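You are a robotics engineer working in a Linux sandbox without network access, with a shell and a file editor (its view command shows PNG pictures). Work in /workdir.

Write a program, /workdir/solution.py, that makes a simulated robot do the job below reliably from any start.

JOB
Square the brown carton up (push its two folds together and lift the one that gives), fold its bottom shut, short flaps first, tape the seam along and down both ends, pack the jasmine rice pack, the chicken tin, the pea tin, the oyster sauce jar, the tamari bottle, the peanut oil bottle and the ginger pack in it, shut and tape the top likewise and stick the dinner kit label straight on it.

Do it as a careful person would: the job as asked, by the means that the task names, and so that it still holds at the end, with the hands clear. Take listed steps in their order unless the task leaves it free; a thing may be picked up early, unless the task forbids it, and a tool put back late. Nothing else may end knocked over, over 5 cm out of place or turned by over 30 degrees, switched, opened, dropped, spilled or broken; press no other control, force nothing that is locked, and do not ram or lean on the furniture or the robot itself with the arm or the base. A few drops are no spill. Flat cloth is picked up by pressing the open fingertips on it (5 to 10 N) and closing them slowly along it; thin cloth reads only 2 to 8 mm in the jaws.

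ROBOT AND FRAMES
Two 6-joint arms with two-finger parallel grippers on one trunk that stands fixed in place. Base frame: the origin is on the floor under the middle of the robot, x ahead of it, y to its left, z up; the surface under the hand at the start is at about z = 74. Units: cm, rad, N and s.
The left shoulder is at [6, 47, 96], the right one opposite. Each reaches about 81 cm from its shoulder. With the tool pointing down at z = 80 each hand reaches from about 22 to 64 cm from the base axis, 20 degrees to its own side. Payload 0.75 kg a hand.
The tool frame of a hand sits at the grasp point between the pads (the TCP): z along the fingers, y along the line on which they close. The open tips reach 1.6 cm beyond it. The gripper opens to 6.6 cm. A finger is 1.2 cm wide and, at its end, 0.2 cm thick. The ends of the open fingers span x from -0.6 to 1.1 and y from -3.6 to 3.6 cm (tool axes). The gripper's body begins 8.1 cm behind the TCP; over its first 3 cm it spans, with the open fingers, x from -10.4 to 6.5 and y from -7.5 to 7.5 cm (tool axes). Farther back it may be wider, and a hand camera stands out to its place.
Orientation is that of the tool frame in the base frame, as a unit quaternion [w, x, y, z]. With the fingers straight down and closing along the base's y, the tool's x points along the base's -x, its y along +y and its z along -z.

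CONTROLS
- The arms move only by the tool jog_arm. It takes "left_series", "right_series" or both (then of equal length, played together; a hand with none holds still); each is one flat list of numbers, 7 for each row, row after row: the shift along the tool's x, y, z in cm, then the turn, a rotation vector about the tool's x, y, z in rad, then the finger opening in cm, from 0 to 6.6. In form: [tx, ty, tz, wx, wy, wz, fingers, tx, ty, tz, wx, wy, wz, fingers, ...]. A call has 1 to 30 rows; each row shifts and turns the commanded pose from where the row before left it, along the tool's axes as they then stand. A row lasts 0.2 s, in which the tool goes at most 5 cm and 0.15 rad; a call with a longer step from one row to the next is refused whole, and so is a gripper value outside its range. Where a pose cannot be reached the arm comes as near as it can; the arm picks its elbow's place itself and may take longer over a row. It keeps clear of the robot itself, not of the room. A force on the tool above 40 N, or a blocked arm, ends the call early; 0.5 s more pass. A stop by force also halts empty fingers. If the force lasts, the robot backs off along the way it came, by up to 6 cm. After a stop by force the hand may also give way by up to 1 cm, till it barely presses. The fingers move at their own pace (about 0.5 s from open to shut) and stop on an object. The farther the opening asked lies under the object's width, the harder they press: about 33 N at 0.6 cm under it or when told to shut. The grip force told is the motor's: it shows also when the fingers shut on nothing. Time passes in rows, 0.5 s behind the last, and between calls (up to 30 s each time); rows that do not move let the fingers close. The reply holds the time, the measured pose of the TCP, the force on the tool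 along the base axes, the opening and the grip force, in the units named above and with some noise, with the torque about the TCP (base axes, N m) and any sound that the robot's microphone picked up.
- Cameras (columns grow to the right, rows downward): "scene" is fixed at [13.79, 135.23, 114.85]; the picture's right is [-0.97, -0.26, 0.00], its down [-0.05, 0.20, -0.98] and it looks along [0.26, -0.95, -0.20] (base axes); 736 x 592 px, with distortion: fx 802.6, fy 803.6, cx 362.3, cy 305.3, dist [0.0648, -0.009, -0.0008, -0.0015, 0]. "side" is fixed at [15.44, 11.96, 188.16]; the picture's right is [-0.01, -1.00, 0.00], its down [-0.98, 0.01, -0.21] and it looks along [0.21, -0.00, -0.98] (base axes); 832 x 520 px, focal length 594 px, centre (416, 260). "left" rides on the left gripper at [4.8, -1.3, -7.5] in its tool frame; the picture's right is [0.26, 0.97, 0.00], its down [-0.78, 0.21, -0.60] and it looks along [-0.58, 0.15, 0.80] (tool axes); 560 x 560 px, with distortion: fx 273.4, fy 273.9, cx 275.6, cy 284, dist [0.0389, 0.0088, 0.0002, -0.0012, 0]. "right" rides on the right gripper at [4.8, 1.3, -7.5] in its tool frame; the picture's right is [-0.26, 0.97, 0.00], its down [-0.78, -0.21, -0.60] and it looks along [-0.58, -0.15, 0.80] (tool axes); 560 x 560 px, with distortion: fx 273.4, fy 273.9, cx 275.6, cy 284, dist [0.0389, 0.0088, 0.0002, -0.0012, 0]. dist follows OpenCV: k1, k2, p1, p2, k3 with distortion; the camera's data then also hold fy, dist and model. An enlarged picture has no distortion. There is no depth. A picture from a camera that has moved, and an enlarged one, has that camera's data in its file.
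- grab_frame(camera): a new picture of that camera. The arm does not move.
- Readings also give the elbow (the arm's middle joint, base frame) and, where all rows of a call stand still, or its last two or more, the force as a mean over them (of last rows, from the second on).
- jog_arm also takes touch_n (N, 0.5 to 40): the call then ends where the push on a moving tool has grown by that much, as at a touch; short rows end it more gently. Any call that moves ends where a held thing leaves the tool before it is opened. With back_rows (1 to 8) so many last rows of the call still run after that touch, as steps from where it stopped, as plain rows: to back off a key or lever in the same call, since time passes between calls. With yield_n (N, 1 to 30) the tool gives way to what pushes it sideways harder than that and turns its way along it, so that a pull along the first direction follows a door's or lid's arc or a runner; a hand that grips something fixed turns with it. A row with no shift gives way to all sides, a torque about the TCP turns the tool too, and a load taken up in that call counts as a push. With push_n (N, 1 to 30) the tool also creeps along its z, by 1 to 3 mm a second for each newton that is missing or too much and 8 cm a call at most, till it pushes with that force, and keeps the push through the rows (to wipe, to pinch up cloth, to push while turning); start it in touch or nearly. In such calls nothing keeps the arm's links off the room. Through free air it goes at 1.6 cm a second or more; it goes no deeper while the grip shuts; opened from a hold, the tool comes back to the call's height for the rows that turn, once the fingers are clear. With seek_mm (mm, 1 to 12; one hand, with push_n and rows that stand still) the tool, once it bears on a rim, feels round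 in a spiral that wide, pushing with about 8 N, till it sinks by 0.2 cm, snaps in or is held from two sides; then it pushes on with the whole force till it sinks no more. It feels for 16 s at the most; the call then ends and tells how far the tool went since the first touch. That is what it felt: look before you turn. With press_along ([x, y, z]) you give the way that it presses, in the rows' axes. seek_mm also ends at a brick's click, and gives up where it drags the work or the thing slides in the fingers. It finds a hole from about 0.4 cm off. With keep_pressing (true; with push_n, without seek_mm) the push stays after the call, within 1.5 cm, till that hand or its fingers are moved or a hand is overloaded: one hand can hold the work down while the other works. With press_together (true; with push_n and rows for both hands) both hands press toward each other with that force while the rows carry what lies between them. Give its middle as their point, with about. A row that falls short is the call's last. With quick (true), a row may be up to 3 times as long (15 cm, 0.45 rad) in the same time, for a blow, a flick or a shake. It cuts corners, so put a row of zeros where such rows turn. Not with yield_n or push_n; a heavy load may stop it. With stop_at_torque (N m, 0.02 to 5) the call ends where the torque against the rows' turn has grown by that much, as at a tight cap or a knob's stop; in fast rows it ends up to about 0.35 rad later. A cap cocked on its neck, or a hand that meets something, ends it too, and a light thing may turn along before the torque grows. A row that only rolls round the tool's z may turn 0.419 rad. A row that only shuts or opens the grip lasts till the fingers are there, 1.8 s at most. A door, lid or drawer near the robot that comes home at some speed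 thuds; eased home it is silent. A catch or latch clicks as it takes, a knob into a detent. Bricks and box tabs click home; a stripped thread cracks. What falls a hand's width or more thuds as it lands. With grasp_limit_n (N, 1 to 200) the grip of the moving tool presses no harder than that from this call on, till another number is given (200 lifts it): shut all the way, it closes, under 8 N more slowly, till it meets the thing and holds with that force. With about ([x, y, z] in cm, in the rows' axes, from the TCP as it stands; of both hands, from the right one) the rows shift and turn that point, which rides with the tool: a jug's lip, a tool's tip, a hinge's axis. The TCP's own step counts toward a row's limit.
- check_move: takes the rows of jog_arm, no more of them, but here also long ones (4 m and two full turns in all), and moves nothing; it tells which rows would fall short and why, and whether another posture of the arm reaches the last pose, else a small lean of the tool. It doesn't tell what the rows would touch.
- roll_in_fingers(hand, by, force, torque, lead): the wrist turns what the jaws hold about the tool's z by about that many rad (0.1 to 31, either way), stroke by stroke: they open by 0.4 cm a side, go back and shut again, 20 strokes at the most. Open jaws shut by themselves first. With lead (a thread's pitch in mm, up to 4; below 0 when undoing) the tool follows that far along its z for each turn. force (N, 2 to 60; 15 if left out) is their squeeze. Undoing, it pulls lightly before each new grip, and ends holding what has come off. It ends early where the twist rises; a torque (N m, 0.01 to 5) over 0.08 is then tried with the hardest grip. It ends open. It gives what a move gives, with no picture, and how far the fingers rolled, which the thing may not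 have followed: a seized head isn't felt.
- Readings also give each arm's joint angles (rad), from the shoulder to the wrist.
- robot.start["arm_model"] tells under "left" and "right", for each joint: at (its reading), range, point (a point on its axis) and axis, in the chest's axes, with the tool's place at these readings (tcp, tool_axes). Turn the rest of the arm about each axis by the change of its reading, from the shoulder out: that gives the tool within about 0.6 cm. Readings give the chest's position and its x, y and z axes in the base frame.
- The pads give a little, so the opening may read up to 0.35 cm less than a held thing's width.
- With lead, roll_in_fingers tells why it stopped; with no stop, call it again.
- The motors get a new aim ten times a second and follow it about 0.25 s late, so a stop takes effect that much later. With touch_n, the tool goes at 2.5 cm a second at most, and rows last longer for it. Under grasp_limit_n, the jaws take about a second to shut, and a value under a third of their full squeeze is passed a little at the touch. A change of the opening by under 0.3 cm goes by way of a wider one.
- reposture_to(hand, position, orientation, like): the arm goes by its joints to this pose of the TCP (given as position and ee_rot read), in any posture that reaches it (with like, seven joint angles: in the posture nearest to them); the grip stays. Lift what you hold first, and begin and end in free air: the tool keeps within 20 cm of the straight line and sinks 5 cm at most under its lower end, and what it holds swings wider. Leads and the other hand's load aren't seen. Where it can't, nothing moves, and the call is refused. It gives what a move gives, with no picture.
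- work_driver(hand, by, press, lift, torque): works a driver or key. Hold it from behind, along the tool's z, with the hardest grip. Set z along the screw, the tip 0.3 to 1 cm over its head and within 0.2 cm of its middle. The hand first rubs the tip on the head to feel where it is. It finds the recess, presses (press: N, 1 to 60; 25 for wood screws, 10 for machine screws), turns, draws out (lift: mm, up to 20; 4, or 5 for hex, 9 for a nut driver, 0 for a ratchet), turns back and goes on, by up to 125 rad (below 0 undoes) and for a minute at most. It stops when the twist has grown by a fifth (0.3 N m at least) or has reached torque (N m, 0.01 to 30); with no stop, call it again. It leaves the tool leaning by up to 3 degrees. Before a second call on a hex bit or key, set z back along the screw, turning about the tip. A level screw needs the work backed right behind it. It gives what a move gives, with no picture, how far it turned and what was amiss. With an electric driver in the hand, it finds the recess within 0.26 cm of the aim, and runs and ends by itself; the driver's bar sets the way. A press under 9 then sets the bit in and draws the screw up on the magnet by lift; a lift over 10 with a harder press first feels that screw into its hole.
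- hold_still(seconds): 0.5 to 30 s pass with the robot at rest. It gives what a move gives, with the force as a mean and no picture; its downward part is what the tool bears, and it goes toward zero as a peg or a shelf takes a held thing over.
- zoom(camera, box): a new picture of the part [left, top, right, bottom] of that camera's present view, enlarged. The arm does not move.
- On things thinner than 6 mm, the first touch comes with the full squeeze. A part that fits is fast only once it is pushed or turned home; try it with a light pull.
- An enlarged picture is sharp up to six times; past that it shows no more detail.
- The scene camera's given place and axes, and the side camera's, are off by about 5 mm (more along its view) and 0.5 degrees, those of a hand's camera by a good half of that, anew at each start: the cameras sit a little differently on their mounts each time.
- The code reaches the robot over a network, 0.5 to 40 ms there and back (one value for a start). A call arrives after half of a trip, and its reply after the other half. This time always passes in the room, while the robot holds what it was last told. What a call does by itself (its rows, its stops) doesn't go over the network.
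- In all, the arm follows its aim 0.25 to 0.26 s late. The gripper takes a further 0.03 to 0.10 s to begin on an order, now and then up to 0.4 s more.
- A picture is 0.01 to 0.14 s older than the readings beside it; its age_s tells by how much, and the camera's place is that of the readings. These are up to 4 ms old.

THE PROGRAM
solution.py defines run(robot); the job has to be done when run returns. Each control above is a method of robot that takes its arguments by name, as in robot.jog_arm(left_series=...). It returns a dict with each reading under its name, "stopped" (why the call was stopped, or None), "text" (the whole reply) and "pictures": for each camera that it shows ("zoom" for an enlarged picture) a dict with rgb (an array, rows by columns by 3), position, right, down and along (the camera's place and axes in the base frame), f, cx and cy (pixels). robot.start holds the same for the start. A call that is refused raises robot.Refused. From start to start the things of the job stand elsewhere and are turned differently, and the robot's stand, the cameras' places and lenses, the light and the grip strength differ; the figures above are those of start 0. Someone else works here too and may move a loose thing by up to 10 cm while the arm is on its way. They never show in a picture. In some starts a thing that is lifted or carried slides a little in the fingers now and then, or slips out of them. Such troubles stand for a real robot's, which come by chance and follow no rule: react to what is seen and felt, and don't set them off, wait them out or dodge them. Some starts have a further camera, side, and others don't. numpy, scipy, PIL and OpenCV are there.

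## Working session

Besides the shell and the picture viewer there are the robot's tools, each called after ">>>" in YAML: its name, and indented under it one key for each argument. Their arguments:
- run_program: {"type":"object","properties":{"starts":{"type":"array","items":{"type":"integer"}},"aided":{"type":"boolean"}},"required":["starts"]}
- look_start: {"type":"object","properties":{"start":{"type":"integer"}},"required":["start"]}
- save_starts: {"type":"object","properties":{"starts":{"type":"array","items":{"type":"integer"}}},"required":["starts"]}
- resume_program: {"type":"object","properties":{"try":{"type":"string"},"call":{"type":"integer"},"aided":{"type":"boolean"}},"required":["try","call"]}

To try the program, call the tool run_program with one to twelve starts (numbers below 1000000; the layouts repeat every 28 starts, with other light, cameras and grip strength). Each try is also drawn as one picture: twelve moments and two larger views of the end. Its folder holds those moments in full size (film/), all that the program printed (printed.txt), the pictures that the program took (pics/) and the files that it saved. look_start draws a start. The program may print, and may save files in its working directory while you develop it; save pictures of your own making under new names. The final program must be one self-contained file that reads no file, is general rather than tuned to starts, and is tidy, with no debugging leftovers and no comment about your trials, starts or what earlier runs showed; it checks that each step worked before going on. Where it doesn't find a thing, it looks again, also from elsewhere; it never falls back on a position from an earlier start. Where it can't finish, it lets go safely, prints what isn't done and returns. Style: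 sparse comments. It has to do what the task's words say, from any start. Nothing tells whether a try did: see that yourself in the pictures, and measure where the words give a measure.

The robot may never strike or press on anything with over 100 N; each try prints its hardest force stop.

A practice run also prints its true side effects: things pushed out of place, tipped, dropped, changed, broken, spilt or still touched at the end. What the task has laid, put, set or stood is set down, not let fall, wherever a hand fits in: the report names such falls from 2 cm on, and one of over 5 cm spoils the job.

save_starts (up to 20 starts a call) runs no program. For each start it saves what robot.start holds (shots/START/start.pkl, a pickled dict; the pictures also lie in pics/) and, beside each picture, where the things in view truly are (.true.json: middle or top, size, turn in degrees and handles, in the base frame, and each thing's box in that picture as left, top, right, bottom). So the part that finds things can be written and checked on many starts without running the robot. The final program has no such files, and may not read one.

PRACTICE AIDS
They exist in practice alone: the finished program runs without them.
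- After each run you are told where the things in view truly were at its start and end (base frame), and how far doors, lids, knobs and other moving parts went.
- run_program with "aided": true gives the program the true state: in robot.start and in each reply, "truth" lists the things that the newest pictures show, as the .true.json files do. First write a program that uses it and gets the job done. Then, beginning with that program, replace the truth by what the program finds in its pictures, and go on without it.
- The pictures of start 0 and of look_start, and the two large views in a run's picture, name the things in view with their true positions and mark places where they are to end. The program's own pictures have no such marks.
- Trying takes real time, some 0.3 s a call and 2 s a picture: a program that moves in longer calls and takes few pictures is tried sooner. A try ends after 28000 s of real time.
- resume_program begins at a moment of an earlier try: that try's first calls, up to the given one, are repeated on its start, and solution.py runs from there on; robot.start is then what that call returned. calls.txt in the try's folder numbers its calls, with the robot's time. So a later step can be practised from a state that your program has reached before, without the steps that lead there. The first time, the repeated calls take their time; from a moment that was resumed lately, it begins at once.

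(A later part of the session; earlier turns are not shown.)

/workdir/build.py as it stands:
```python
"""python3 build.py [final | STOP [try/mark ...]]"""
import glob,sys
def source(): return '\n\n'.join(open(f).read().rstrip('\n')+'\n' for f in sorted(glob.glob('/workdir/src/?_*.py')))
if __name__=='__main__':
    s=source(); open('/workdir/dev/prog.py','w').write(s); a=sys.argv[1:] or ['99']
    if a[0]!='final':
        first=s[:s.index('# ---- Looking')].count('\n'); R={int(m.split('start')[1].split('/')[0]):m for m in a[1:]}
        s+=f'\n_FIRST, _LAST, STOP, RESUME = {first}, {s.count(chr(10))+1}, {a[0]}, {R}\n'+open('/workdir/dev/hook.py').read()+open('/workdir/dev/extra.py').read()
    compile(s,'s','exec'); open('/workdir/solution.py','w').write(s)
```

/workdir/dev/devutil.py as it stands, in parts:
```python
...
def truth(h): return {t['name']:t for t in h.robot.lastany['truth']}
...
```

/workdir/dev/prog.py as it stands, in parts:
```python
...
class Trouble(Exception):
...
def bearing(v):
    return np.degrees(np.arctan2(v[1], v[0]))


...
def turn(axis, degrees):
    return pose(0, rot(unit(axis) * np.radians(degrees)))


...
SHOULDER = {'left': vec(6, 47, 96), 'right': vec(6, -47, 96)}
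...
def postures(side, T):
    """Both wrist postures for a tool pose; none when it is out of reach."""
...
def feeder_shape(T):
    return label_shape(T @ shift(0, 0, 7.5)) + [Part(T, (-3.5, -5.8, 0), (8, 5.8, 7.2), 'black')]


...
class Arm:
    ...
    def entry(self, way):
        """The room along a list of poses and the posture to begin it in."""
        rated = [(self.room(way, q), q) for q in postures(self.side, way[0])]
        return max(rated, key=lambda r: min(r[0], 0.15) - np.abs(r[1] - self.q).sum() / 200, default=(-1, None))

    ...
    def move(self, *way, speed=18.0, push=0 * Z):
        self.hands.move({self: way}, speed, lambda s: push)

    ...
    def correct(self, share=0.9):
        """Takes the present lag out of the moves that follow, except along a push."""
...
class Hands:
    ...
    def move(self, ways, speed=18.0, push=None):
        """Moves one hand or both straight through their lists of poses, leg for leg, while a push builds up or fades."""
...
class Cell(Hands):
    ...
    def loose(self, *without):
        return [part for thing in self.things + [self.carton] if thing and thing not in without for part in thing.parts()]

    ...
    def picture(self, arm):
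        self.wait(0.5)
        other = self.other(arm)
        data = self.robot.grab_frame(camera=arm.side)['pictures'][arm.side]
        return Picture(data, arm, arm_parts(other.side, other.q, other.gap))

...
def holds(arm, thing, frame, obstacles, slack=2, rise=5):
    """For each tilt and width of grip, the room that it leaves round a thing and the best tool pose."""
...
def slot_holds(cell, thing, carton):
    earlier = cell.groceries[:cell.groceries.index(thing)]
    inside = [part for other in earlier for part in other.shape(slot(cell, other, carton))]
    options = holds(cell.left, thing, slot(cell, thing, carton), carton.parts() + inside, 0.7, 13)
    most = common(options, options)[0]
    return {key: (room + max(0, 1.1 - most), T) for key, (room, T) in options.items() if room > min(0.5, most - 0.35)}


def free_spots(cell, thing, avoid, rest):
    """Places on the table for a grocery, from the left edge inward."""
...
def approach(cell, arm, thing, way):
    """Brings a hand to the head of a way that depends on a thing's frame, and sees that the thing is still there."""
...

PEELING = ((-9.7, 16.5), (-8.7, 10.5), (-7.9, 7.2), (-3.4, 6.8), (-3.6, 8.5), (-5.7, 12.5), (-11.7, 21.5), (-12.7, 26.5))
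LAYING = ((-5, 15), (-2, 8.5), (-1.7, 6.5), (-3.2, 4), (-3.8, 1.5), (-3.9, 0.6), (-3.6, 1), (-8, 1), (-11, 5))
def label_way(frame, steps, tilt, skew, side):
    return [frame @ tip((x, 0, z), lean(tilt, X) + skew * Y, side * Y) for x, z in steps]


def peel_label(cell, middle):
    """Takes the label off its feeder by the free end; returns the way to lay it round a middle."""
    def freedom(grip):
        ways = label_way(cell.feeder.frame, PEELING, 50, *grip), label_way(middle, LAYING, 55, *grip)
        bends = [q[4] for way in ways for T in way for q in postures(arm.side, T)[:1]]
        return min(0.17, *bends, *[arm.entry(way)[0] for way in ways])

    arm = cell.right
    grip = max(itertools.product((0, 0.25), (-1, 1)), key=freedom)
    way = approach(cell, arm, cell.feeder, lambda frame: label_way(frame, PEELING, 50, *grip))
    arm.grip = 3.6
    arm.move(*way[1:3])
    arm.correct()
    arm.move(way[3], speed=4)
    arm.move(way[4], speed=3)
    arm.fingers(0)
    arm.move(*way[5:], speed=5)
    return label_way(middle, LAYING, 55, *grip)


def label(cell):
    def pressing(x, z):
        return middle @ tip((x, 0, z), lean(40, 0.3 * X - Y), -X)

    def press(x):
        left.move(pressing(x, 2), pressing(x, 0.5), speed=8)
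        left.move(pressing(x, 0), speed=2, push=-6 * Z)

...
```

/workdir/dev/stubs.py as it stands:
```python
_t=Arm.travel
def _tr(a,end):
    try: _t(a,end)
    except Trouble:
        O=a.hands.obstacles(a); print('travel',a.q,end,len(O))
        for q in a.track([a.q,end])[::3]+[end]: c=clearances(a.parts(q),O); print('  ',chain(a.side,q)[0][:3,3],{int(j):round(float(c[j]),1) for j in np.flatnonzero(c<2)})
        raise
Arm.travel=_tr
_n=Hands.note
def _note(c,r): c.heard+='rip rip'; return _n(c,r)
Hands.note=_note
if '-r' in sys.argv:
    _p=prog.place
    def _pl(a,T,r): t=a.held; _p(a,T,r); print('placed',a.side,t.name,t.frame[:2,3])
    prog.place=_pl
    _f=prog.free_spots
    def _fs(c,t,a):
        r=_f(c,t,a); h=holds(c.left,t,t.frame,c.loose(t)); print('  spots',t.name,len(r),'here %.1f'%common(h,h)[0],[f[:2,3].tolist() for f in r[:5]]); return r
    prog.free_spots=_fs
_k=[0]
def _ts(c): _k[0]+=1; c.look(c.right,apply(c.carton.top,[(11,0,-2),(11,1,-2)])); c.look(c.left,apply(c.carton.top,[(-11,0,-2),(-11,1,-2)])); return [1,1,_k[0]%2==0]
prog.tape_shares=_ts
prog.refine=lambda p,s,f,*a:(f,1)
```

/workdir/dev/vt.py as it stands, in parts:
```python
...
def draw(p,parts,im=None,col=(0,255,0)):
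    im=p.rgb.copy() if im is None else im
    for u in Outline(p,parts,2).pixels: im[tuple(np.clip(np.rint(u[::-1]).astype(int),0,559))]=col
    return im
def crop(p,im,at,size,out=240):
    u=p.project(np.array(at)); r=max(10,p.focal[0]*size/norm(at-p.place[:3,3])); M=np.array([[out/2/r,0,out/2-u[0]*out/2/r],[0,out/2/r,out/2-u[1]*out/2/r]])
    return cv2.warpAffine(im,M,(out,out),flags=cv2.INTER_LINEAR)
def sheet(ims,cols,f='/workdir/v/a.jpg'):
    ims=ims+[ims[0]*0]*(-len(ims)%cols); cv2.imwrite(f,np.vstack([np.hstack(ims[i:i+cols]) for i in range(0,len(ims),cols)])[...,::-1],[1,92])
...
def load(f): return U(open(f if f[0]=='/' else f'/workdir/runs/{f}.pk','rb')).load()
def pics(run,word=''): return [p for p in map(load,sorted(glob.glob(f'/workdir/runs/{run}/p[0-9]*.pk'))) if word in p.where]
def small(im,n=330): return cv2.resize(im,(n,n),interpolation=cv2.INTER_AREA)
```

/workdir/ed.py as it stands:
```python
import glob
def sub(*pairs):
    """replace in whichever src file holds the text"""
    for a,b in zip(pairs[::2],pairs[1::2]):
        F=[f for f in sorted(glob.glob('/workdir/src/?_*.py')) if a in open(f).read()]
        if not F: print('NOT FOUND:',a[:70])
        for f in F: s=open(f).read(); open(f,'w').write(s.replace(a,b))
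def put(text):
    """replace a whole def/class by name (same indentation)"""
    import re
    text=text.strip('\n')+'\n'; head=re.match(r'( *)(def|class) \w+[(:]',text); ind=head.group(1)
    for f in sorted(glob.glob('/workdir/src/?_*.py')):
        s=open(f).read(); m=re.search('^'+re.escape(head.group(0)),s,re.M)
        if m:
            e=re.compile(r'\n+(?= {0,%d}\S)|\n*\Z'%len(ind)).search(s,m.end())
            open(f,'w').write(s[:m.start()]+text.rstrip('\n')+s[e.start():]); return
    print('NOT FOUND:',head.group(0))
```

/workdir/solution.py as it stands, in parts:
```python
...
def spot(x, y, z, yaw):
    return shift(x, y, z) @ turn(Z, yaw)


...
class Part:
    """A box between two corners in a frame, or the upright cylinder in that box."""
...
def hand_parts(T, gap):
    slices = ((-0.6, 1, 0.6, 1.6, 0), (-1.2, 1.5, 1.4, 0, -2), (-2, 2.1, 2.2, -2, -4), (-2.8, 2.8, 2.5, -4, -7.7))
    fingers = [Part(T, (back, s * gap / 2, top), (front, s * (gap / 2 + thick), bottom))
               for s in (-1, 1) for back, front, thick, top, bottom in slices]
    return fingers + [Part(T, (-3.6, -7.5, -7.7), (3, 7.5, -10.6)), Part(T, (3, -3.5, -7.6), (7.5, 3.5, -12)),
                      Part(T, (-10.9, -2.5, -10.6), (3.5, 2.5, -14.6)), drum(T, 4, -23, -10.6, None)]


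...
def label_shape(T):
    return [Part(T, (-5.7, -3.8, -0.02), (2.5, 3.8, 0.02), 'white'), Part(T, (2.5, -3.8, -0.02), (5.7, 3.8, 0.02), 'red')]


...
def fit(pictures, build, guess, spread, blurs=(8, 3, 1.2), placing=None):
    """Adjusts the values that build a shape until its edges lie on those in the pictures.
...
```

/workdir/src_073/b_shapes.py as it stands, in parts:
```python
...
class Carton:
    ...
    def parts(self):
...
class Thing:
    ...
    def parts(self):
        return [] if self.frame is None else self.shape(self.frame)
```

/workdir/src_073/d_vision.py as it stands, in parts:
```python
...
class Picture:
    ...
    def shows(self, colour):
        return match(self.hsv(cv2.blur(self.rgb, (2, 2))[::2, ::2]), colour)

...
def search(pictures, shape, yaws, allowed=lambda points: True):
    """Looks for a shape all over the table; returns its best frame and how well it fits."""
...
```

View /workdir/v/a.jpg

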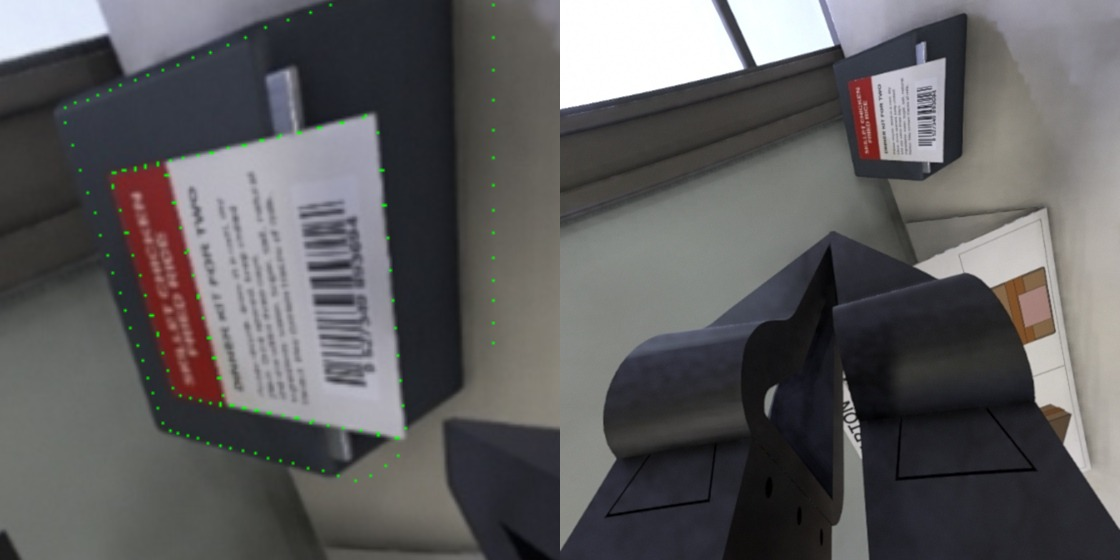

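```bash
cd /workdir; cat > dev/t14.py <<'E'
from vt import *
P=pics('073_start23','peel_label')+[load('073_start23/p0640')]
for p in P: print(p.n,{k:(t['centre'],t['yaw'],t['tilt'],t.get('foot_top_z')) for k,t in p.truth.items() if 'label' in k or 'feeder' in k}, p.arm.errors)
p=P[-1]; F=p.arm.hands.feeder.frame
sh=lambda v:label_shape(F@spot(*v[:4])@spot(v[4],v[5],7.5,v[6]))+[Part(F@spot(*v[:4]),(-2.25,-5.95,0),(8.6,5.95,7.2),'black')]
v=fit([p],sh,[0]*7,(1,1,1,5,1,1,3),(12,5,2,1.2)); print(v)
sheet([crop(p,draw(p,sh(v[0])),F[:3,3]+6*Z,10,560),draw(P[0],hand_parts(P[0].arm.at,6.6))],2)
E
cd dev; python3 t14.py; grep -E '^(379|381|383|385|388|[0-9]+ (in|lift|shut|off|over))' ../runs/055_start26/log.txt | cut -c1-200; tail -12 ../runs/054_start26/solution.py | cut -c1-250
```

```text
632 {'dinner kit label': ([74.9, -42.5, 81.5], -107.0, 0, [81.4, 81.6]), 'label feeder': ([77.4, -43.2, 77.7], -107.0, 0, [74.0, 81.5])} [ 0.57 -0.   -0.3  -2.25 -2.73  0.69  0.    0.05  0.08  0.34  0.19  0.   -0.03 -0.19 -0.03 -0.21  0.04  0.04]
640 {'dinner kit label': ([75.6, -42.7, 81.5], -109.0, 0, [81.5, 81.5]), 'label feeder': ([77.4, -43.2, 77.7], -107.0, 0, [74.0, 81.5])} [ 0.57 -0.   -0.3  -2.25 -2.73  0.69  0.    0.05  0.08  0.34  0.19  0.   -0.03 -0.19 -0.03 -0.21  0.04  0.04]
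(array([ 0.56,  0.08, -0.63,  0.08,  0.69, -0.04, -1.98]), np.float64(0.9373985929485213), 242)
378 in ([66.7, -31.0, 81.5], array([ 37.3, -17.3,  -4. ]), -90.0, 0, [81.4, 81.6]) 3.59 [ 0.2 -0.1  0.3] [-0.2 -0.1 -0.2]
380 lift ([66.7, -31.0, 81.8], array([ 37.3, -17.3,  -3.7]), -90.0, 0, [81.5, 82.1]) 3.59 [ 0.2 -0.3 -0.2] [-0.2 -0.1 -0.3]
382 shut ([67.0, -30.9, 82.7], array([ 37.5, -17.1,  -2.8]), -90.0, 0, [81.5, 84.0]) 0.0 [ 0.2 -0.2 -0.2] [-0.2 -0.1 -0.3]
384 off ([57.1, -30.8, 92.2], array([ 28.4, -20.8,   6.7]), -90.0, 51, [87.9, 96.5]) 0.0 [-0.  -0.1 -0.4] [-0.3 -0.  -0.3]
387 over ([38.1, -4.3, 91.3], array([ 0.6, -3.6,  5.8]), -112.0, 47, [87.3, 95.3]) 0.0 [-0.1 -0.2 -0.2] [-0.3 -0.  -0.3]
import sys; sys.path.insert(0,'/workdir/dev')
from devutil import *
def run(robot):
    h=begin(robot,'053_start26/taped'); K=tframe(h,85.35)
    h.swing(view('left',[75,0,84],25,[1,-.3,-.5],Z)); pic(h,'sheet','left',[75,-3,82],11); h.swing(pose([35,30,103],aim(-Z,-X)))
    h.move(right=pose([0,0,8])@h.right.goal); h.swing(right=view('right',apply(K,[11,0,-3]),24,[-.1,1,-.7],-Z)); pic(h,'far','right',apply(K,[11,0,-3]),8)
    L=pose([66.7,-31,81.5]); G=tip([-5.7+1.3,0,-.9],lean(50,X),Y); h.right.grip=3.6
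    def lab(n): log(n,truth(h).get('dinner kit label') if h.robot.n else 0,h.right.gap,h.right.lag,h.right.force); pic(h,n,'scene',h.right.at[:3,3]+[4,0,0],9)
    h.swing(right=pose([-4,0,10])@L@G); h.move(right=L@pose([-3.5,0,.6])@G); h.settle('right',within=.2,tries=2); h.move(right=L@pose([0,0,.4])@G,speed=4); lab('open'); mark(h,'at')
    h.grip(right=0); lab('shut'); h.move(right=L@pose([-1,0,2])@G,speed=3); lab('up'); h.move(right=L@pose([-3,0,5])@G,speed=3); lab('up2'); h.move(right=L@pose([-8,0,14])@G,speed=5); lab('off'); pic(h,'hand','right')
    h.move(right=L@tip([-12,0,14],lean(80,X),Y)); lab('level'); pic(h,'hand','right'); mark(h,'held')Traceback (most recent call last):
  File "/workdir/dev/t14.py", line 7, in <module>
    sheet([crop(p,draw(p,sh(v[0])),F[:3,3]+6*Z,10,560),draw(P[0],hand_parts(P[0].arm.at,6.6))],2)
                                                       ~~~~^^^^^^^^^^^^^^^^^^^^^^^^^^^^^^^^^^
  File "/workdir/dev/vt.py", line 18, in draw
    for u in Outline(p,parts,2).pixels: im[tuple(np.clip(np.rint(u[::-1]).astype(int),0,559))]=col
             ~~~~~~~^^^^^^^^^^^
  File "/workdir/dev/prog.py", line 778, in __init__
    self.peaks = self.edginess(along[keep], inner[keep], (inner != outer)[keep]) if keep.any() else np.zeros((0, len(self.steps)))
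                 ~~~~~~~~~~~~~^^^^^^^^^^^^^^^^^^^^^^^^^^^^^^^^^^^^^^^^^^^^^^^^^^
  File "/workdir/dev/prog.py", line 800, in edginess
    peaks[rows] *= match(picture.hsv(before[rows]), colour)
                   ~~~~~^^^^^^^^^^^^^^^^^^^^^^^^^^^^^^^^^^^
  File "/workdir/dev/prog.py", line 689, in match
    (h0, h1), (s0, s1), (v0, v1) = COLOURS[colour]
                                   ~~~~~~~^^^^^^^^
KeyError: None
```

View /workdir/v/a.jpg

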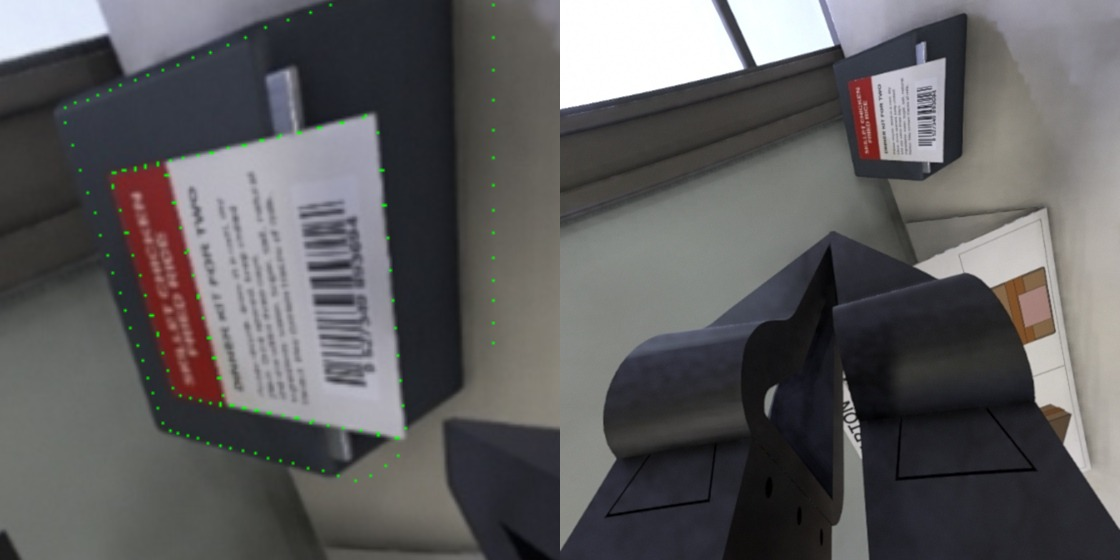

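```bash
cd /workdir; python3 - <<'E'
from ed import *
sub("Part(T, (-3.5, -5.8, 0), (8, 5.8, 7.2), 'black')","Part(T, (-2.3, -5.9, 0), (8.6, 5.9, 7.2), 'black')",
"PEELING = ((-9.7, 16.5), (-8.7, 10.5), (-7.9, 7.2), (-3.4, 6.8), (-3.6, 8.5), (-5.7, 12.5), (-11.7, 21.5), (-12.7, 26.5))",
"PEELING = ((-9.7, 16.5), (-8, 11), (-7.5, 7.5), (-2.6, 7.4), (-2.6, 9.9), (-3.1, 9.4), (-3.4, 9), (-5, 12.5), (-11, 21.5), (-12, 26.5))")
put('''
def peel_label(cell, middle):
    """Takes the label off its feeder by the free end; returns the way to lay it round a middle."""
    def freedom(grip):
        ways = label_way(feeder.frame, PEELING, 50, *grip), label_way(middle, LAYING, 55, *grip)
        bends = [q[4] for way in ways for T in way for q in postures(arm.side, T)[:1]]
        return min(0.17, *bends, *[arm.entry(way)[0] for way in ways])

    def on_feeder():
        return fit([cell.picture(arm)], lambda v: feeder_shape(feeder.frame @ spot(*v))[:2], [0] * 4, (1, 1, 0.7, 5), (12, 5, 2, 1.2))

    arm, feeder = cell.right, cell.feeder
    grip = max(itertools.product((0, 0.25), (-1, 1)), key=freedom)
    for _ in range(3):
        way = approach(cell, arm, feeder, lambda frame: label_way(frame, PEELING, 50, *grip))
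        arm.move(way[1])
        way = label_way(feeder.frame @ spot(*on_feeder()[0]), PEELING, 50, *grip)
        for T, gap in zip(way[2:], (4.4, 4.4, 4.4, 2, 0)):
            arm.grip = gap
            arm.move(T, speed=4)
            arm.correct(0.6)
        arm.move(*way[7:9], speed=5)
        if on_feeder()[1] < 0.5:
            arm.move(way[9])
            return label_way(middle, LAYING, 55, *grip)
    raise Trouble('the label does not come off its feeder')
''')
E
cat src/f_groceries.py; cd dev; python3 dry2.py -r -n2 17
```

```text
# ---- Groceries ----

SLOTS = ((-7, -2.1, 0), (6.3, 3.1, 0), (7, -3.4, 0), (1.6, -0.6, 0), (-7.3, 3.8, 0), (-0.9, -5, 0), (-1.3, 4.6, 90))


def slot(cell, thing, carton):
    x, y, yaw = SLOTS[cell.groceries.index(thing)]
    return carton.frame @ spot(x, y, -5.1, yaw)


def holds(arm, thing, frame, obstacles, slack=2, rise=5):
    """For each tilt and width of grip, the room that it leaves round a thing and the best tool pose."""
    best = {}
    for tilt, azimuth in itertools.product(range(0, 90 if thing.fallen else 41, 8), range(0, 360, 10 if thing.round else 90)):
        T = frame @ turn(Z, azimuth) @ tip((0.8 * sin(tilt), 0, thing.height - min(1.9, 0.66 * thing.head[0])), lean(tilt, X), -X)
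        width = thing.head[1 - azimuth // 90 % 2]
        spare = 59.7 - max(stretch(arm.side, shift(0, 0, z) @ T) for z in (0, rise))
        for q in postures(arm.side, T)[:1] if spare > 0 else []:
            gap = clearance(hand_parts(T, min(OPEN, width + slack)), obstacles + FURNITURE) + 0.5
            room = min(2, spare, gap, 10 * ease(q), 10 * q[4] - 2, 1.5 * (OPEN - width)) - tilt / 200 - abs(q[5]) / 20
            if room > best.get((tilt, width), [-1])[0]:
                best[tilt, width] = room, T
    return best


def common(here, there):
    """The room, the width and the two tool poses of the best grip that suits two places."""
    options = [(min(here[key][0], there[key][0]), key[1], here[key][1], there[key][1]) for key in here if key in there]
    return max(options, key=lambda option: option[0], default=(-1, None, None, None))


def pick(cell, arm, thing, there):
    """Takes a grocery up in a grip that suits its destination; returns the tool pose for that."""
    for _ in range(5):
        room, width, T, end = common(holds(arm, thing, thing.frame, cell.loose(thing)), there)
        require(room > -0.3, f'the {thing.name} cannot be grasped')
        grasp, hover = inv(thing.frame) @ T, shift(0, 0, 2) @ T @ shift(0, 0, -7)
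        arm.grip = OPEN
        arm.reach(arm.within_reach(hover), shift(0, 0, 3) @ T, T)
        if cell.sight(thing, arm) < 1.5:
            arm.move(shift(0, 0, 5) @ thing.frame @ grasp, shift(0, 0, 3) @ thing.frame @ grasp, speed=12)
            if cell.sight(thing, arm) < 1:
                arm.grip = min(OPEN, width + 2)
                arm.correct()
                arm.move(shift(0, 0, 2.4) @ thing.frame @ grasp, thing.frame @ grasp, speed=5)
                arm.clasp(width, thing.name)
                arm.carry(thing, 1.2)
                end = end @ pose(arm.lag @ arm.goal[:3, :3] * (1, 0, 1))
                arm.slide(0, 0, 5, speed=10)
                return end
    raise Trouble(f'the {thing.name} does not stay in its place')


def place(arm, T, rise):
    arm.reach(shift(0, 0, rise) @ T, T)
    arm.slide(0, 0, -2, speed=8)
    arm.correct()
    arm.move(shift(0, 0, 0.15) @ T, speed=7)
    arm.carry()
    arm.fingers(arm.gap + 0.9)
    arm.slide(0, 0, rise, speed=10)


def slot_holds(cell, thing, carton):
    earlier = cell.groceries[:cell.groceries.index(thing)]
    inside = [part for other in earlier for part in other.shape(slot(cell, other, carton))]
    options = holds(cell.left, thing, slot(cell, thing, carton), carton.parts() + inside, 0.7, 13)
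    most = common(options, options)[0]
    return {key: (room + max(0, 1.1 - most), T) for key, (room, T) in options.items() if room > min(0.5, most - 0.35)}


def free_spots(cell, thing, avoid, rest):
    """Places on the table for a grocery, from the left edge inward."""
    others, rated, foot = cell.loose(thing, cell.carton), [], thing.parts()[0]
    radius = thing.height / 2 if rest[2, 2] < 0.5 else foot.half[0] if foot.curved else 0.9 * norm(foot.half[:2])
    for x, y in itertools.product(np.arange(cell.front + 4.5, 62, 1.5), np.arange(min(cell.edge - 4, 54), -15, -1.5)):
        body = [drum(shift(x, y, TABLE), radius, 0, thing.height, None)]
        gap = clearance(body, others)
        if gap > 1.3 and clearance(body, avoid) > 0:
            rated.append((2 * min(gap, 2.5) + y / 3 - x / 12, x, y))
    return [shift(x, y, TABLE) for _, x, y in sorted(rated, reverse=True)]


def set_aside(cell, arm, thing, avoid, onward=None, rest=np.eye(4)):
    """Puts a grocery on a free spot from which the left hand can take it on; False if there is none."""
    obstacles = cell.loose(thing)
    here = holds(arm, thing, thing.frame, obstacles)
    spots = free_spots(cell, thing, avoid, rest)
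    for need in (0.8, 0):
        for ground in spots if common(here, here)[0] > need else []:
            outward = [bearing(ground[:3, 3] - SHOULDER[side]) for side in ('left', arm.side)]
            for frame in [ground @ turn(Z, yaw) @ rest for yaw in np.linspace(*outward, 1 if thing.round or arm is cell.left else 3)]:
                there = holds(arm, thing, frame, obstacles)
                later = there if arm is cell.left else holds(cell.left, thing, frame, obstacles)
                if min(common(here, there)[0], common(later, onward or later)[0]) > need:
                    cell.other(arm).park()
                    place(arm, pick(cell, arm, thing, there), 5)
                    return True
    return False


def make_handy(cell, thing, carton, avoid):
    """Moves a grocery that is in the way or cannot be packed from where it stands; False while that is still so."""
    onward = slot_holds(cell, thing, carton)
    if clearance(thing.parts(), avoid) > 0 and common(holds(cell.left, thing, thing.frame, cell.loose(thing)), onward)[0] > 0.45:
        return True
    return set_aside(cell, cell.left, thing, avoid, onward)


def hand_over(cell, thing):
    here = holds(cell.left, thing, thing.frame, [])
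    return common(here, here)[0] <= 0 and set_aside(cell, cell.right, thing, cell.carton.parts())


def stand_again(cell, thing):
    """Stands a fallen grocery up, if need be after laying it where that can be done."""
    for _ in range(3):
        if thing.fallen:
            moves = itertools.product((np.eye(4), *thing.sides), cell.arms)
            require(any(set_aside(cell, arm, thing, cell.carton.parts(), None, rest) for rest, arm in moves), f'the {thing.name} lies out of reach')


def pack(cell, thing):
    cell.right.park()
    cell.measure(cell.left, 1, 8)
    if not make_handy(cell, thing, cell.carton, cell.carton.parts()):
        hand_over(cell, thing)
        raise Trouble(f'the {thing.name} stands out of reach')
    place(cell.left, pick(cell, cell.left, thing, slot_holds(cell, thing, cell.carton)), 13)Traceback (most recent call last):
  File "/workdir/dev/dry2.py", line 58, in <module>
    try: f(c)
         ~^^^
  File "/workdir/dev/prog.py", line 1812, in <lambda>
    yield 'make room', lambda cell: make_room(cell, workroom(cell))
                                    ~~~~~~~~~^^^^^^^^^^^^^^^^^^^^^^
  File "/workdir/dev/prog.py", line 1310, in make_room
    left = [thing for thing in waiting if not make_handy(cell, thing, carton, needed + later)]
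                                              ~~~~~~~~~~^^^^^^^^^^^^^^^^^^^^^^^^^^^^^^^^^^^^^
  File "/workdir/dev/prog.py", line 1203, in make_handy
    return set_aside(cell, cell.left, thing, avoid, onward)
  File "/workdir/dev/prog.py", line 1184, in set_aside
    spots = free_spots(cell, thing, avoid, rest)
TypeError: _fs() takes 3 positional arguments but 4 were given
```

View /workdir/v/a.jpg

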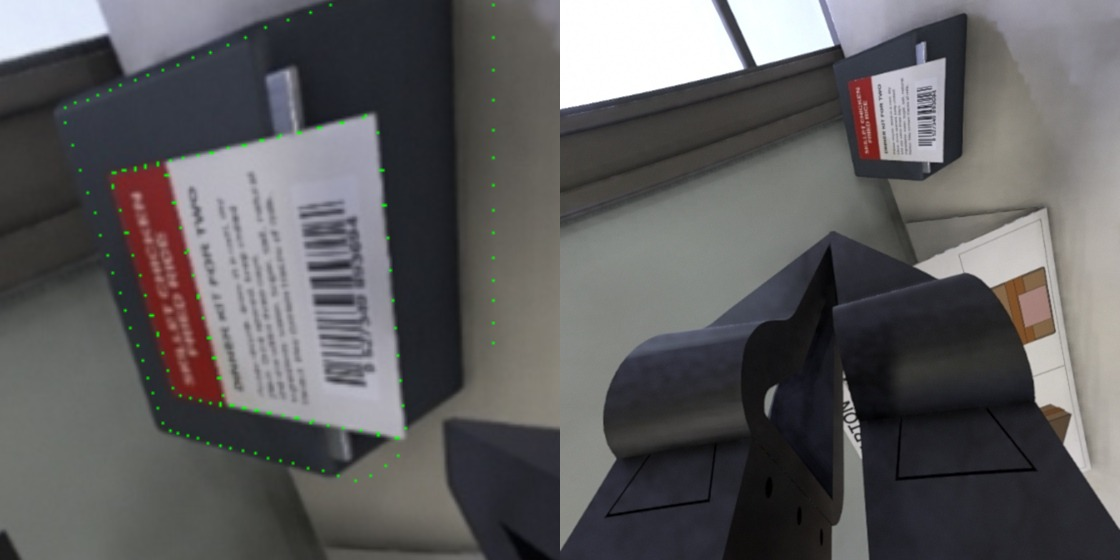

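```bash
cd /workdir; for d in runs/073_*; do echo -n "${d: -2} $(stat -c %w $d/log.txt | cut -c12-16)-$(stat -c %y $d/log.txt | cut -c12-16) $(grep '^# m' $d/log.txt | tail -1 | cut -d' ' -f2-8); "; done; echo; grep '^# m' runs/073_start23/log.txt | cut -d' ' -f2,4,6,8 | tr '\n' ';'; sed -i 's/def _fs(c,t,a):/def _fs(c,t,*a):/; s/r=_f(c,t,a);/r=_f(c,t,*a);/' dev/stubs.py; cd dev; python3 dry2.py -r -n9 17 | cut -c1-200
```

```text
10 23:52-00:09 m5 call 174 t 265 real 1043; 11 23:53-00:10 m5 call 158 t 249 real 962; 12 23:53-00:20 m7 call 245 t 402 real 1344; 13 23:53-00:13 m5 call 220 t 338 real 1173; 17 23:52-00:33 m17 call 436 t 780 real 2286; 18 23:51-00:18 m7 call 236 t 399 real 1449; 19 23:51-00:34 m7 call 535 t 831 real 2437; 22 23:52-00:38 m19 call 484 t 858 real 2524; 23 23:51-00:53 m20 call 628 t 1132 real 3556; 24 23:52-00:09 m5 call 173 t 262 real 1036; 26 23:51-00:17 m7 call 220 t 379 real 1399; 27 23:53-00:13 m5 call 215 t 324 real 1165; 
m1 75 127 498;m2 175 251 1035;m3 188 272 1085;m4 206 303 1164;m5 217 327 1225;m6 233 351 1293;m7 263 437 1514;m8 389 686 2273;m9 390 688 2278;m10 406 727 2381;m11 415 762 2466;m12 434 790 2529;m13 453 825 2616;m14 472 859 2702;m15 490 883 2765;m16 508 906 2824;m17 526 931 2884;m18 544 954 2947;m19 565 1002 3110;m20 628 1132 3556;  spots jasmine rice pack 22 here 1.9 [[30.5, 45.0], [32.0, 45.0], [33.5, 45.0], [35.0, 45.0], [30.5, 43.5]]
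  spots chicken tin 55 here 1.8 [[30.5, 45.0], [32.0, 45.0], [33.5, 45.0], [35.0, 45.0], [36.5, 45.0]]
placed left chicken tin [30.37 45.01]
  spots pea tin 18 here 1.8 [[39.5, 45.0], [38.0, 45.0], [33.5, 37.5], [35.0, 37.5], [30.5, 36.0]]
placed left pea tin [39.31 45.01]
  spots oyster sauce jar 22 here 2.0 [[30.5, 37.5], [35.0, 39.0], [32.0, 37.5], [33.5, 37.5], [35.0, 37.5]]
placed left oyster sauce jar [30.42 37.6 ]
  spots peanut oil bottle 9 here 2.0 [[60.5, 45.0], [60.5, 43.5], [60.5, 40.5], [60.5, 42.0], [35.0, 40.5]]
placed left peanut oil bottle [60.34 45.01]
  spots ginger pack 17 here 0.9 [[59.0, 37.5], [60.5, 37.5], [54.5, 36.0], [56.0, 36.0], [57.5, 36.0]]
  spots jasmine rice pack 0 here 1.9 []
  spots ginger pack 17 here 0.9 [[59.0, 37.5], [60.5, 37.5], [54.5, 36.0], [56.0, 36.0], [57.5, 36.0]]
  spots jasmine rice pack 187 here 1.9 [[47.0, 42.0], [47.0, 45.0], [47.0, 43.5], [47.0, 40.5], [45.5, 39.0]]
placed left jasmine rice pack [46.94 42.01]
  spots ginger pack 276 here 0.9 [[38.0, 37.5], [39.5, 37.5], [38.0, 36.0], [39.5, 36.0], [41.0, 36.0]]
  spots ginger pack 276 here 0.9 [[38.0, 37.5], [39.5, 37.5], [38.0, 36.0], [39.5, 36.0], [41.0, 36.0]]
17: 4 52 19 25 21 21 80 215 22 | 459s 263 calls 30 pics cpu 26
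```

```bash
cd /workdir; sed -n '/^SHAPES/,$p' src/b_shapes.py; cat > dev/t15.py <<'E'
from vt import *
c=load('073_start17/m17')[-1]; t=c.groceries[-1]; print(t.frame[:3,3],bearing(t.frame[:3,0]))
f=lambda h:{k:round(v[0],1) for k,v in h.items()}
O=c.loose(t)
for a in c.arms: print(a.side,f(holds(a,t,t.frame,O)))
print('slot',f(slot_holds(c,t,c.carton)))
S=free_spots(c,t,c.carton.parts(),np.eye(4))
for g in S[::40]:
    fr=g@turn(Z,bearing(g[:3,3]-SHOULDER['left'])); print(g[:2,3],f(holds(c.left,t,fr,O)))
E
cd dev; python3 t15.py
```

```text
SHAPES = {
    'jasmine rice pack': pack_shape(5.6, 4, 8.8, 'rust'),
    'chicken tin': round_shape((2.7, 5.75, 'yellow'), (2.7, 6, 'metal')),
    'pea tin': round_shape((2.7, 7.15, 'green'), (2.7, 7.4, 'metal')),
    'oyster sauce jar': round_shape((2.3, 3.8, 'blue'), (2.1, 5.1, 'sauce'), (2, 6.6, 'blue')),
    'tamari bottle': round_shape((2, 4.9, 'red'), (1.9, 6, 'sauce'), (1, 7.4, 'sauce'), (1.1, 9, 'red')),
    'peanut oil bottle': round_shape((1.8, 4.3, 'black'), (1.7, 5.3, 'amber'), (1, 6.4, 'amber'), (1.1, 8, 'black')),
    'ginger pack': pack_shape(4.4, 3, 6, 'purple'),
    'tape gun': gun_shape,
    'label feeder': feeder_shape}


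class Thing:
    """Something loose, with its frame under its foot."""

    def __init__(self, name):
        self.name, self.frame, self.lost = name, None, False
        parts = self.shape(np.eye(4))
        self.height, self.head = parts[-1].frame[2, 3] + parts[-1].half[2], 2 * parts[-1].half[:2]
        self.round = all(part.curved for part in parts)
        self.yaws = [0] if self.round else range(0, 180, 30) if len(parts) == 1 else range(0, 360, 15)
        self.fallen_yaws = range(-110, 70 if len(parts) < 3 else 250, 20)
        self.sides = [shift(self.height / 2, 0, parts[0].half[k]) @ turn(Y, -90) @ turn(Z, 90 * k) for k in range(2 - self.round)]

    @property
    def fallen(self):
        return self.frame is not None and self.frame[2, 2] < 0.5

    def shape(self, frame):
        return SHAPES[self.name](frame)

    def parts(self):
        return [] if self.frame is None else self.shape(self.frame)
[66.1   8.87 74.  ] -36.40657260780108
left {(40, np.float64(3.0)): np.float64(0.9)}
right {}
slot {(0, np.float64(3.0)): np.float64(1.1), (8, np.float64(3.0)): np.float64(0.8)}
[30.5 45. ] {(0, np.float64(3.0)): np.float64(2.0), (0, np.float64(4.4)): np.float64(1.9), (8, np.float64(3.0)): np.float64(1.7), (8, np.float64(4.4)): np.float64(1.9), (16, np.float64(3.0)): np.float64(-0.4), (16, np.float64(4.4)): np.float64(1.8), (24, np.float64(4.4)): np.float64(1.8), (32, np.float64(4.4)): np.float64(1.7), (40, np.float64(4.4)): np.float64(1.7)}
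[42.5 42. ] {(0, np.float64(3.0)): np.float64(2.0), (0, np.float64(4.4)): np.float64(1.9), (8, np.float64(3.0)): np.float64(2.0), (8, np.float64(4.4)): np.float64(1.9), (16, np.float64(3.0)): np.float64(1.4), (16, np.float64(4.4)): np.float64(1.8), (24, np.float64(3.0)): np.float64(-0.9), (24, np.float64(4.4)): np.float64(1.8), (32, np.float64(4.4)): np.float64(1.7), (40, np.float64(4.4)): np.float64(1.7)}
[53. 42.] {(0, np.float64(3.0)): np.float64(2.0), (0, np.float64(4.4)): np.float64(1.9), (8, np.float64(3.0)): np.float64(2.0), (8, np.float64(4.4)): np.float64(1.9), (16, np.float64(3.0)): np.float64(1.9), (16, np.float64(4.4)): np.float64(1.8), (24, np.float64(3.0)): np.float64(1.1), (24, np.float64(4.4)): np.float64(1.8), (32, np.float64(4.4)): np.float64(1.7), (40, np.float64(4.4)): np.float64(1.7)}
[35.  34.5] {(0, np.float64(3.0)): np.float64(2.0), (0, np.float64(4.4)): np.float64(1.9), (8, np.float64(3.0)): np.float64(2.0), (8, np.float64(4.4)): np.float64(1.9), (16, np.float64(3.0)): np.float64(0.5), (16, np.float64(4.4)): np.float64(1.8), (24, np.float64(4.4)): np.float64(1.8), (32, np.float64(4.4)): np.float64(1.7), (40, np.float64(4.4)): np.float64(1.7)}
[47.  34.5] {(0, np.float64(3.0)): np.float64(2.0), (0, np.float64(4.4)): np.float64(1.9), (8, np.float64(3.0)): np.float64(2.0), (8, np.float64(4.4)): np.float64(1.9), (16, np.float64(3.0)): np.float64(1.9), (16, np.float64(4.4)): np.float64(1.8), (24, np.float64(3.0)): np.float64(0.2), (24, np.float64(4.4)): np.float64(1.8), (32, np.float64(4.4)): np.float64(1.7), (40, np.float64(4.4)): np.float64(1.7)}
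[57.5 34.5] {(0, np.float64(3.0)): np.float64(2.0), (0, np.float64(4.4)): np.float64(1.9), (8, np.float64(3.0)): np.float64(2.0), (8, np.float64(4.4)): np.float64(1.9), (16, np.float64(3.0)): np.float64(1.9), (16, np.float64(4.4)): np.float64(1.8), (24, np.float64(3.0)): np.float64(1.9), (24, np.float64(4.4)): np.float64(1.8), (32, np.float64(3.0)): np.float64(-0.0), (32, np.float64(4.4)): np.float64(1.7), (40, np.float64(4.4)): np.float64(1.7)}
[39.5 27. ] {(0, np.float64(3.0)): np.float64(2.0), (0, np.float64(4.4)): np.float64(1.9), (8, np.float64(3.0)): np.float64(2.0), (8, np.float64(4.4)): np.float64(1.9), (16, np.float64(3.0)): np.float64(1.7), (16, np.float64(4.4)): np.float64(1.8), (24, np.float64(3.0)): np.float64(-0.5), (24, np.float64(4.4)): np.float64(1.8), (32, np.float64(4.4)): np.float64(1.7), (40, np.float64(4.4)): np.float64(1.7)}
[50. 27.] {(0, np.float64(3.0)): np.float64(2.0), (0, np.float64(4.4)): np.float64(1.9), (8, np.float64(3.0)): np.float64(2.0), (8, np.float64(4.4)): np.float64(1.9), (16, np.float64(3.0)): np.float64(1.9), (16, np.float64(4.4)): np.float64(1.8), (24, np.float64(3.0)): np.float64(1.3), (24, np.float64(4.4)): np.float64(1.8), (32, np.float64(4.4)): np.float64(1.7), (40, np.float64(4.4)): np.float64(1.7)}
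[32.  19.5] {(0, np.float64(3.0)): np.float64(0.6), (0, np.float64(4.4)): np.float64(-0.8), (8, np.float64(3.0)): np.float64(1.2), (8, np.float64(4.4)): np.float64(-0.6), (16, np.float64(3.0)): np.float64(1.3), (24, np.float64(3.0)): np.float64(-0.7), (40, np.float64(4.4)): np.float64(0.2)}
[44.  19.5] {(0, np.float64(3.0)): np.float64(-0.7), (0, np.float64(4.4)): np.float64(-0.2), (8, np.float64(4.4)): np.float64(1.0), (16, np.float64(4.4)): np.float64(1.8), (24, np.float64(4.4)): np.float64(1.8), (32, np.float64(4.4)): np.float64(1.7), (40, np.float64(4.4)): np.float64(1.7)}
[54.5 19.5] {(0, np.float64(3.0)): np.float64(1.5), (0, np.float64(4.4)): np.float64(1.9), (8, np.float64(3.0)): np.float64(1.6), (8, np.float64(4.4)): np.float64(1.9), (16, np.float64(3.0)): np.float64(1.7), (16, np.float64(4.4)): np.float64(1.8), (24, np.float64(3.0)): np.float64(1.8), (24, np.float64(4.4)): np.float64(1.8), (32, np.float64(3.0)): np.float64(0.6), (32, np.float64(4.4)): np.float64(1.7), (40, np.float64(4.4)): np.float64(1.2)}
[56.  16.5] {(0, np.float64(3.0)): np.float64(-0.7), (0, np.float64(4.4)): np.float64(0.4), (8, np.float64(3.0)): np.float64(-0.7), (8, np.float64(4.4)): np.float64(0.3), (16, np.float64(3.0)): np.float64(-0.5), (16, np.float64(4.4)): np.float64(0.2), (24, np.float64(3.0)): np.float64(-0.4), (24, np.float64(4.4)): np.float64(-0.1), (32, np.float64(3.0)): np.float64(-0.2)}
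[44.  9.] {(0, np.float64(3.0)): np.float64(-0.9)}
[56.   4.5] {}
[ 33.5 -12. ] {}
[ 60.5 -10.5] {}
```

```bash
cd /workdir; python3 - <<'E'
from ed import *
sub("""            outward = [bearing(ground[:3, 3] - SHOULDER[side]) for side in ('left', arm.side)]
            for frame in [ground @ turn(Z, yaw) @ rest for yaw in np.linspace(*outward, 1 if thing.round or arm is cell.left else 3)]:
""","""            outward = bearing(ground[:3, 3] - SHOULDER['left'])
            for frame in [ground @ turn(Z, outward + yaw) @ rest for yaw in ((0,) if thing.round else (0, 45, 90, -45))]:
""")
E
grep -B1 -A3 -E 'calibrate|RETRY' runs/073_start19/log.txt | cut -c1-200 | head -30; cat > dev/t16.py <<'E'
from vt import *
P=[load(f) for f in sorted(glob.glob('/workdir/runs/073_start19/p0*.pk'))[:8]]
sh=lambda T: [Part(T, (-13.5, -27, 0), (13.5, 11, 1), 'brown')]
bed,q=search(P,sh,range(-55,56,10)); print(bed[:3,3],bearing(bed[:3,0]),q,P[0].truth.get('brown carton'))
sheet([small(draw(p,sh(bed)),300) for p in P]+[small(np.uint8(255*np.dstack(3*[p.shows('brown')])),300) for p in P[::2]],4)
E
cd dev; python3 t16.py; (python3 dry2.py $(seq 0 2 27) > /tmp/d0.txt 2>&1 &) ; python3 dry2.py $(seq 1 2 3) > /tmp/d1.txt; python3 t16.py >/dev/null; cp ../v/a.jpg ../v/b.jpg; sed -n 1,75p ../src/d_vision.py
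```

```text
  calibrate sup 0.08 (0.0,0.0,0.0,0.0,0.0,0.0) (0.0,0.0,0.0,0.0,0.0,0.0) None
  RETRY 73 the flat carton is not clearly seen [('survey', 1083), ('calibrate', 1004)]
  calibrate sup 0.08 (0.0,0.0,0.0,0.0,0.0,0.0) (0.0,0.0,0.0,0.0,0.0,0.0) None
  RETRY 144 the flat carton is not clearly seen [('survey', 1083), ('calibrate', 1004)]
  calibrate sup 0.08 (0.0,0.0,0.0,0.0,0.0,0.0) (0.0,0.0,0.0,0.0,0.0,0.0) None
  RETRY 215 the flat carton is not clearly seen [('survey', 1083), ('calibrate', 1004)]
  calibrate sup 0.07 (0.0,0.0,0.0,0.0,0.0,0.0) (0.0,0.0,0.0,0.0,0.0,0.0) None
  RETRY 287 the flat carton is not clearly seen [('survey', 1083), ('calibrate', 1004)]
  calibrate sup 0.79 (0.8,-0.5,0.5,-0.5,1.1,2.7) (2.5,0.2,-0.6,-4.7,-1.3,-1.9) at(38.7,-4.3) y89 S2 [0, 0, 0, 0] err(0.0,0.5,-0.0)0
# m1 call 360 t 537 real 1692 find everything
  front 26.5 edge 50.0 jasm(-0.5,0.6)-0 chic(-0.3,0.1) pea (-0.3,0.2) oyst(-0.2,0.4) tama(-0.2,0.6) pean(-0.5,0.3) ging(-0.4,0.4)1 tape(-0.0,0.5)1 labe(0.3,1.0)1
  placed 375 (55.0,46.0) jasm(-0.5,0.4)-0
[23.42 -0.04 74.  ] 55.58341886964405 0.0566510042529023 {'name': 'brown carton', 'centre': [38.8, 3.2, 74.2], 'size': [22.0, 11.1, 0.4], 'yaw': -91.0, 'tilt': 0, 'foot_top_z': [74.0, 74.3]}
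# ---- Pictures ----

MOUNT = {'left': pose((4.8, -1.3, -7.5), aim(vec(-0.577, 0.153, 0.802), vec(0.257, 0.966, 0))),
         'right': pose((4.8, 1.3, -7.5), aim(vec(-0.577, -0.153, 0.802), vec(-0.257, 0.966, 0)))}

# Ranges of hue, saturation and brightness, the last relative to the table's.
ANY = (-360, 360)
COLOURS = {'brown': ((22, 39), (0.25, 0.62), (0.25, 2.5)), 'amber': ((22, 34), (0.48, 1), (0.3, 2.5)),
           'yellow': ((36, 48), (0.45, 1), (0.3, 2.5)), 'rust': ((8, 18), (0.42, 1), (0.3, 2.5)),
           'red': ((-14, 7), (0.35, 1), (0.3, 2.5)), 'green': ((90, 150), (0.25, 1), (0.2, 2.5)),
           'blue': ((205, 232), (0.38, 1), (0.3, 2.5)), 'purple': ((260, 305), (0.25, 1), (0.25, 2.5)),
           'black': (ANY, (0, 0.35), (0.01, 0.38)), 'sauce': (ANY, (0, 0.7), (0.01, 0.42)),
           'metal': (ANY, (0, 0.22), (0.35, 9)), 'white': (ANY, (0, 0.18), (0.7, 9))}


def nudge(six):
    return pose(six[:3], rot(np.radians(six[3:])))


def match(hsv, colour):
    """How well each pixel fits a colour, from 0 to 1."""
    (h0, h1), (s0, s1), (v0, v1) = COLOURS[colour]
    h, s, v = np.moveaxis(hsv, -1, 0)
    hue = ((h1 - h0) / 2 - np.abs(wrap(h - (h0 + h1) / 2, 360))) / 4
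    light = np.minimum(np.log((v + 1e-3) / v0), np.log(v1 / (v + 1e-3))) / 0.4
    return np.clip(1 + np.minimum(np.minimum(hue, light), np.minimum(s - s0, s1 - s) / 0.1), 0, 1)


class Picture:
    def __init__(self, data, arm, hiding=()):
        self.rgb = np.ascontiguousarray(data['rgb'])
        self.focal, self.centre = vec(data['f'], data.get('fy') or data['f']), vec(data['cx'], data['cy'])
        self.dist = np.zeros(5) if data.get('dist') is None else vec(*data['dist'])
        self.arm, self.reading, self.hiding = arm, arm.reading, list(hiding)
        self.place = self.placed(arm.errors)
        self.clear = self.beside_fingers(arm.gap)
        pixels = self.rgb[::6, ::6][self.clear[::6, ::6] > 0].astype(np.float32) + 1
        plain = pixels[pixels.min(1) / pixels.max(1) >= min(0.78, np.quantile(pixels.min(1) / pixels.max(1), 0.9))]
        order = np.argsort(plain.sum(1))
        self.white = plain[order[len(order) // 2:len(order) * 9 // 10]].mean(0)

    def placed(self, errors):
        return chain(self.arm.side, self.reading + self.arm.offset(self.reading, errors))[0] @ MOUNT[self.arm.side] @ nudge(errors[12:])

    def beside_fingers(self, gap):
        clear = np.zeros(self.rgb.shape[:2], np.uint8)
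        clear[2:-2, 2:-2] = 1
        finger = [(x, gap / 2 + y, z) for xs, thick, z in (((-0.5, 1), 0.3, 1.7), ((-2.2, 2.2), 2.5, -3.9), ((-2.8, 2.8), 2.5, -7))
                  for x in xs for y in (0, thick)]
        for s in (-1, 1):
            outline = self.project(np.array(finger) * (1, s, 1), MOUNT[self.arm.side])
            cv2.fillConvexPoly(clear, cv2.convexHull(outline.astype(np.int32)), 0)
            cv2.polylines(clear, [cv2.convexHull(outline.astype(np.int32))], True, 0, int(self.focal[0] / 12))
        return clear

    def project(self, points, place=None):
        c = apply(inv(self.place if place is None else place), points)
        depth = np.maximum(c[..., 2], 1e-3)
        x, y = np.clip(c[..., 0] / depth, -9, 9), np.clip(c[..., 1] / depth, -9, 9)
        k1, k2, p1, p2, _ = self.dist
        r = np.minimum(x * x + y * y, 2.5)
        gain = 1 + k1 * r + k2 * r * r
        bent = [x * gain + 2 * p1 * x * y + p2 * (r + 2 * x * x), y * gain + p1 * (r + 2 * y * y) + 2 * p2 * x * y]
        return np.stack(bent, -1) * self.focal + self.centre

    def rays(self, pixels):
        K = np.array([[self.focal[0], 0, self.centre[0]], [0, self.focal[1], self.centre[1]], [0, 0, 1]])
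        flat = cv2.undistortPoints(np.array(pixels, float).reshape(-1, 1, 2), K, self.dist)[:, 0]
        return unit(np.column_stack([flat, np.ones(len(flat))]) @ self.place[:3, :3].T)

    def pick(self, image, pixels):
        u, v = np.moveaxis(np.clip(np.rint(pixels).astype(int), 0, np.array(image.shape[1::-1]) - 1), -1, 0)
        return image[v, u]

    def hsv(self, colours):
```

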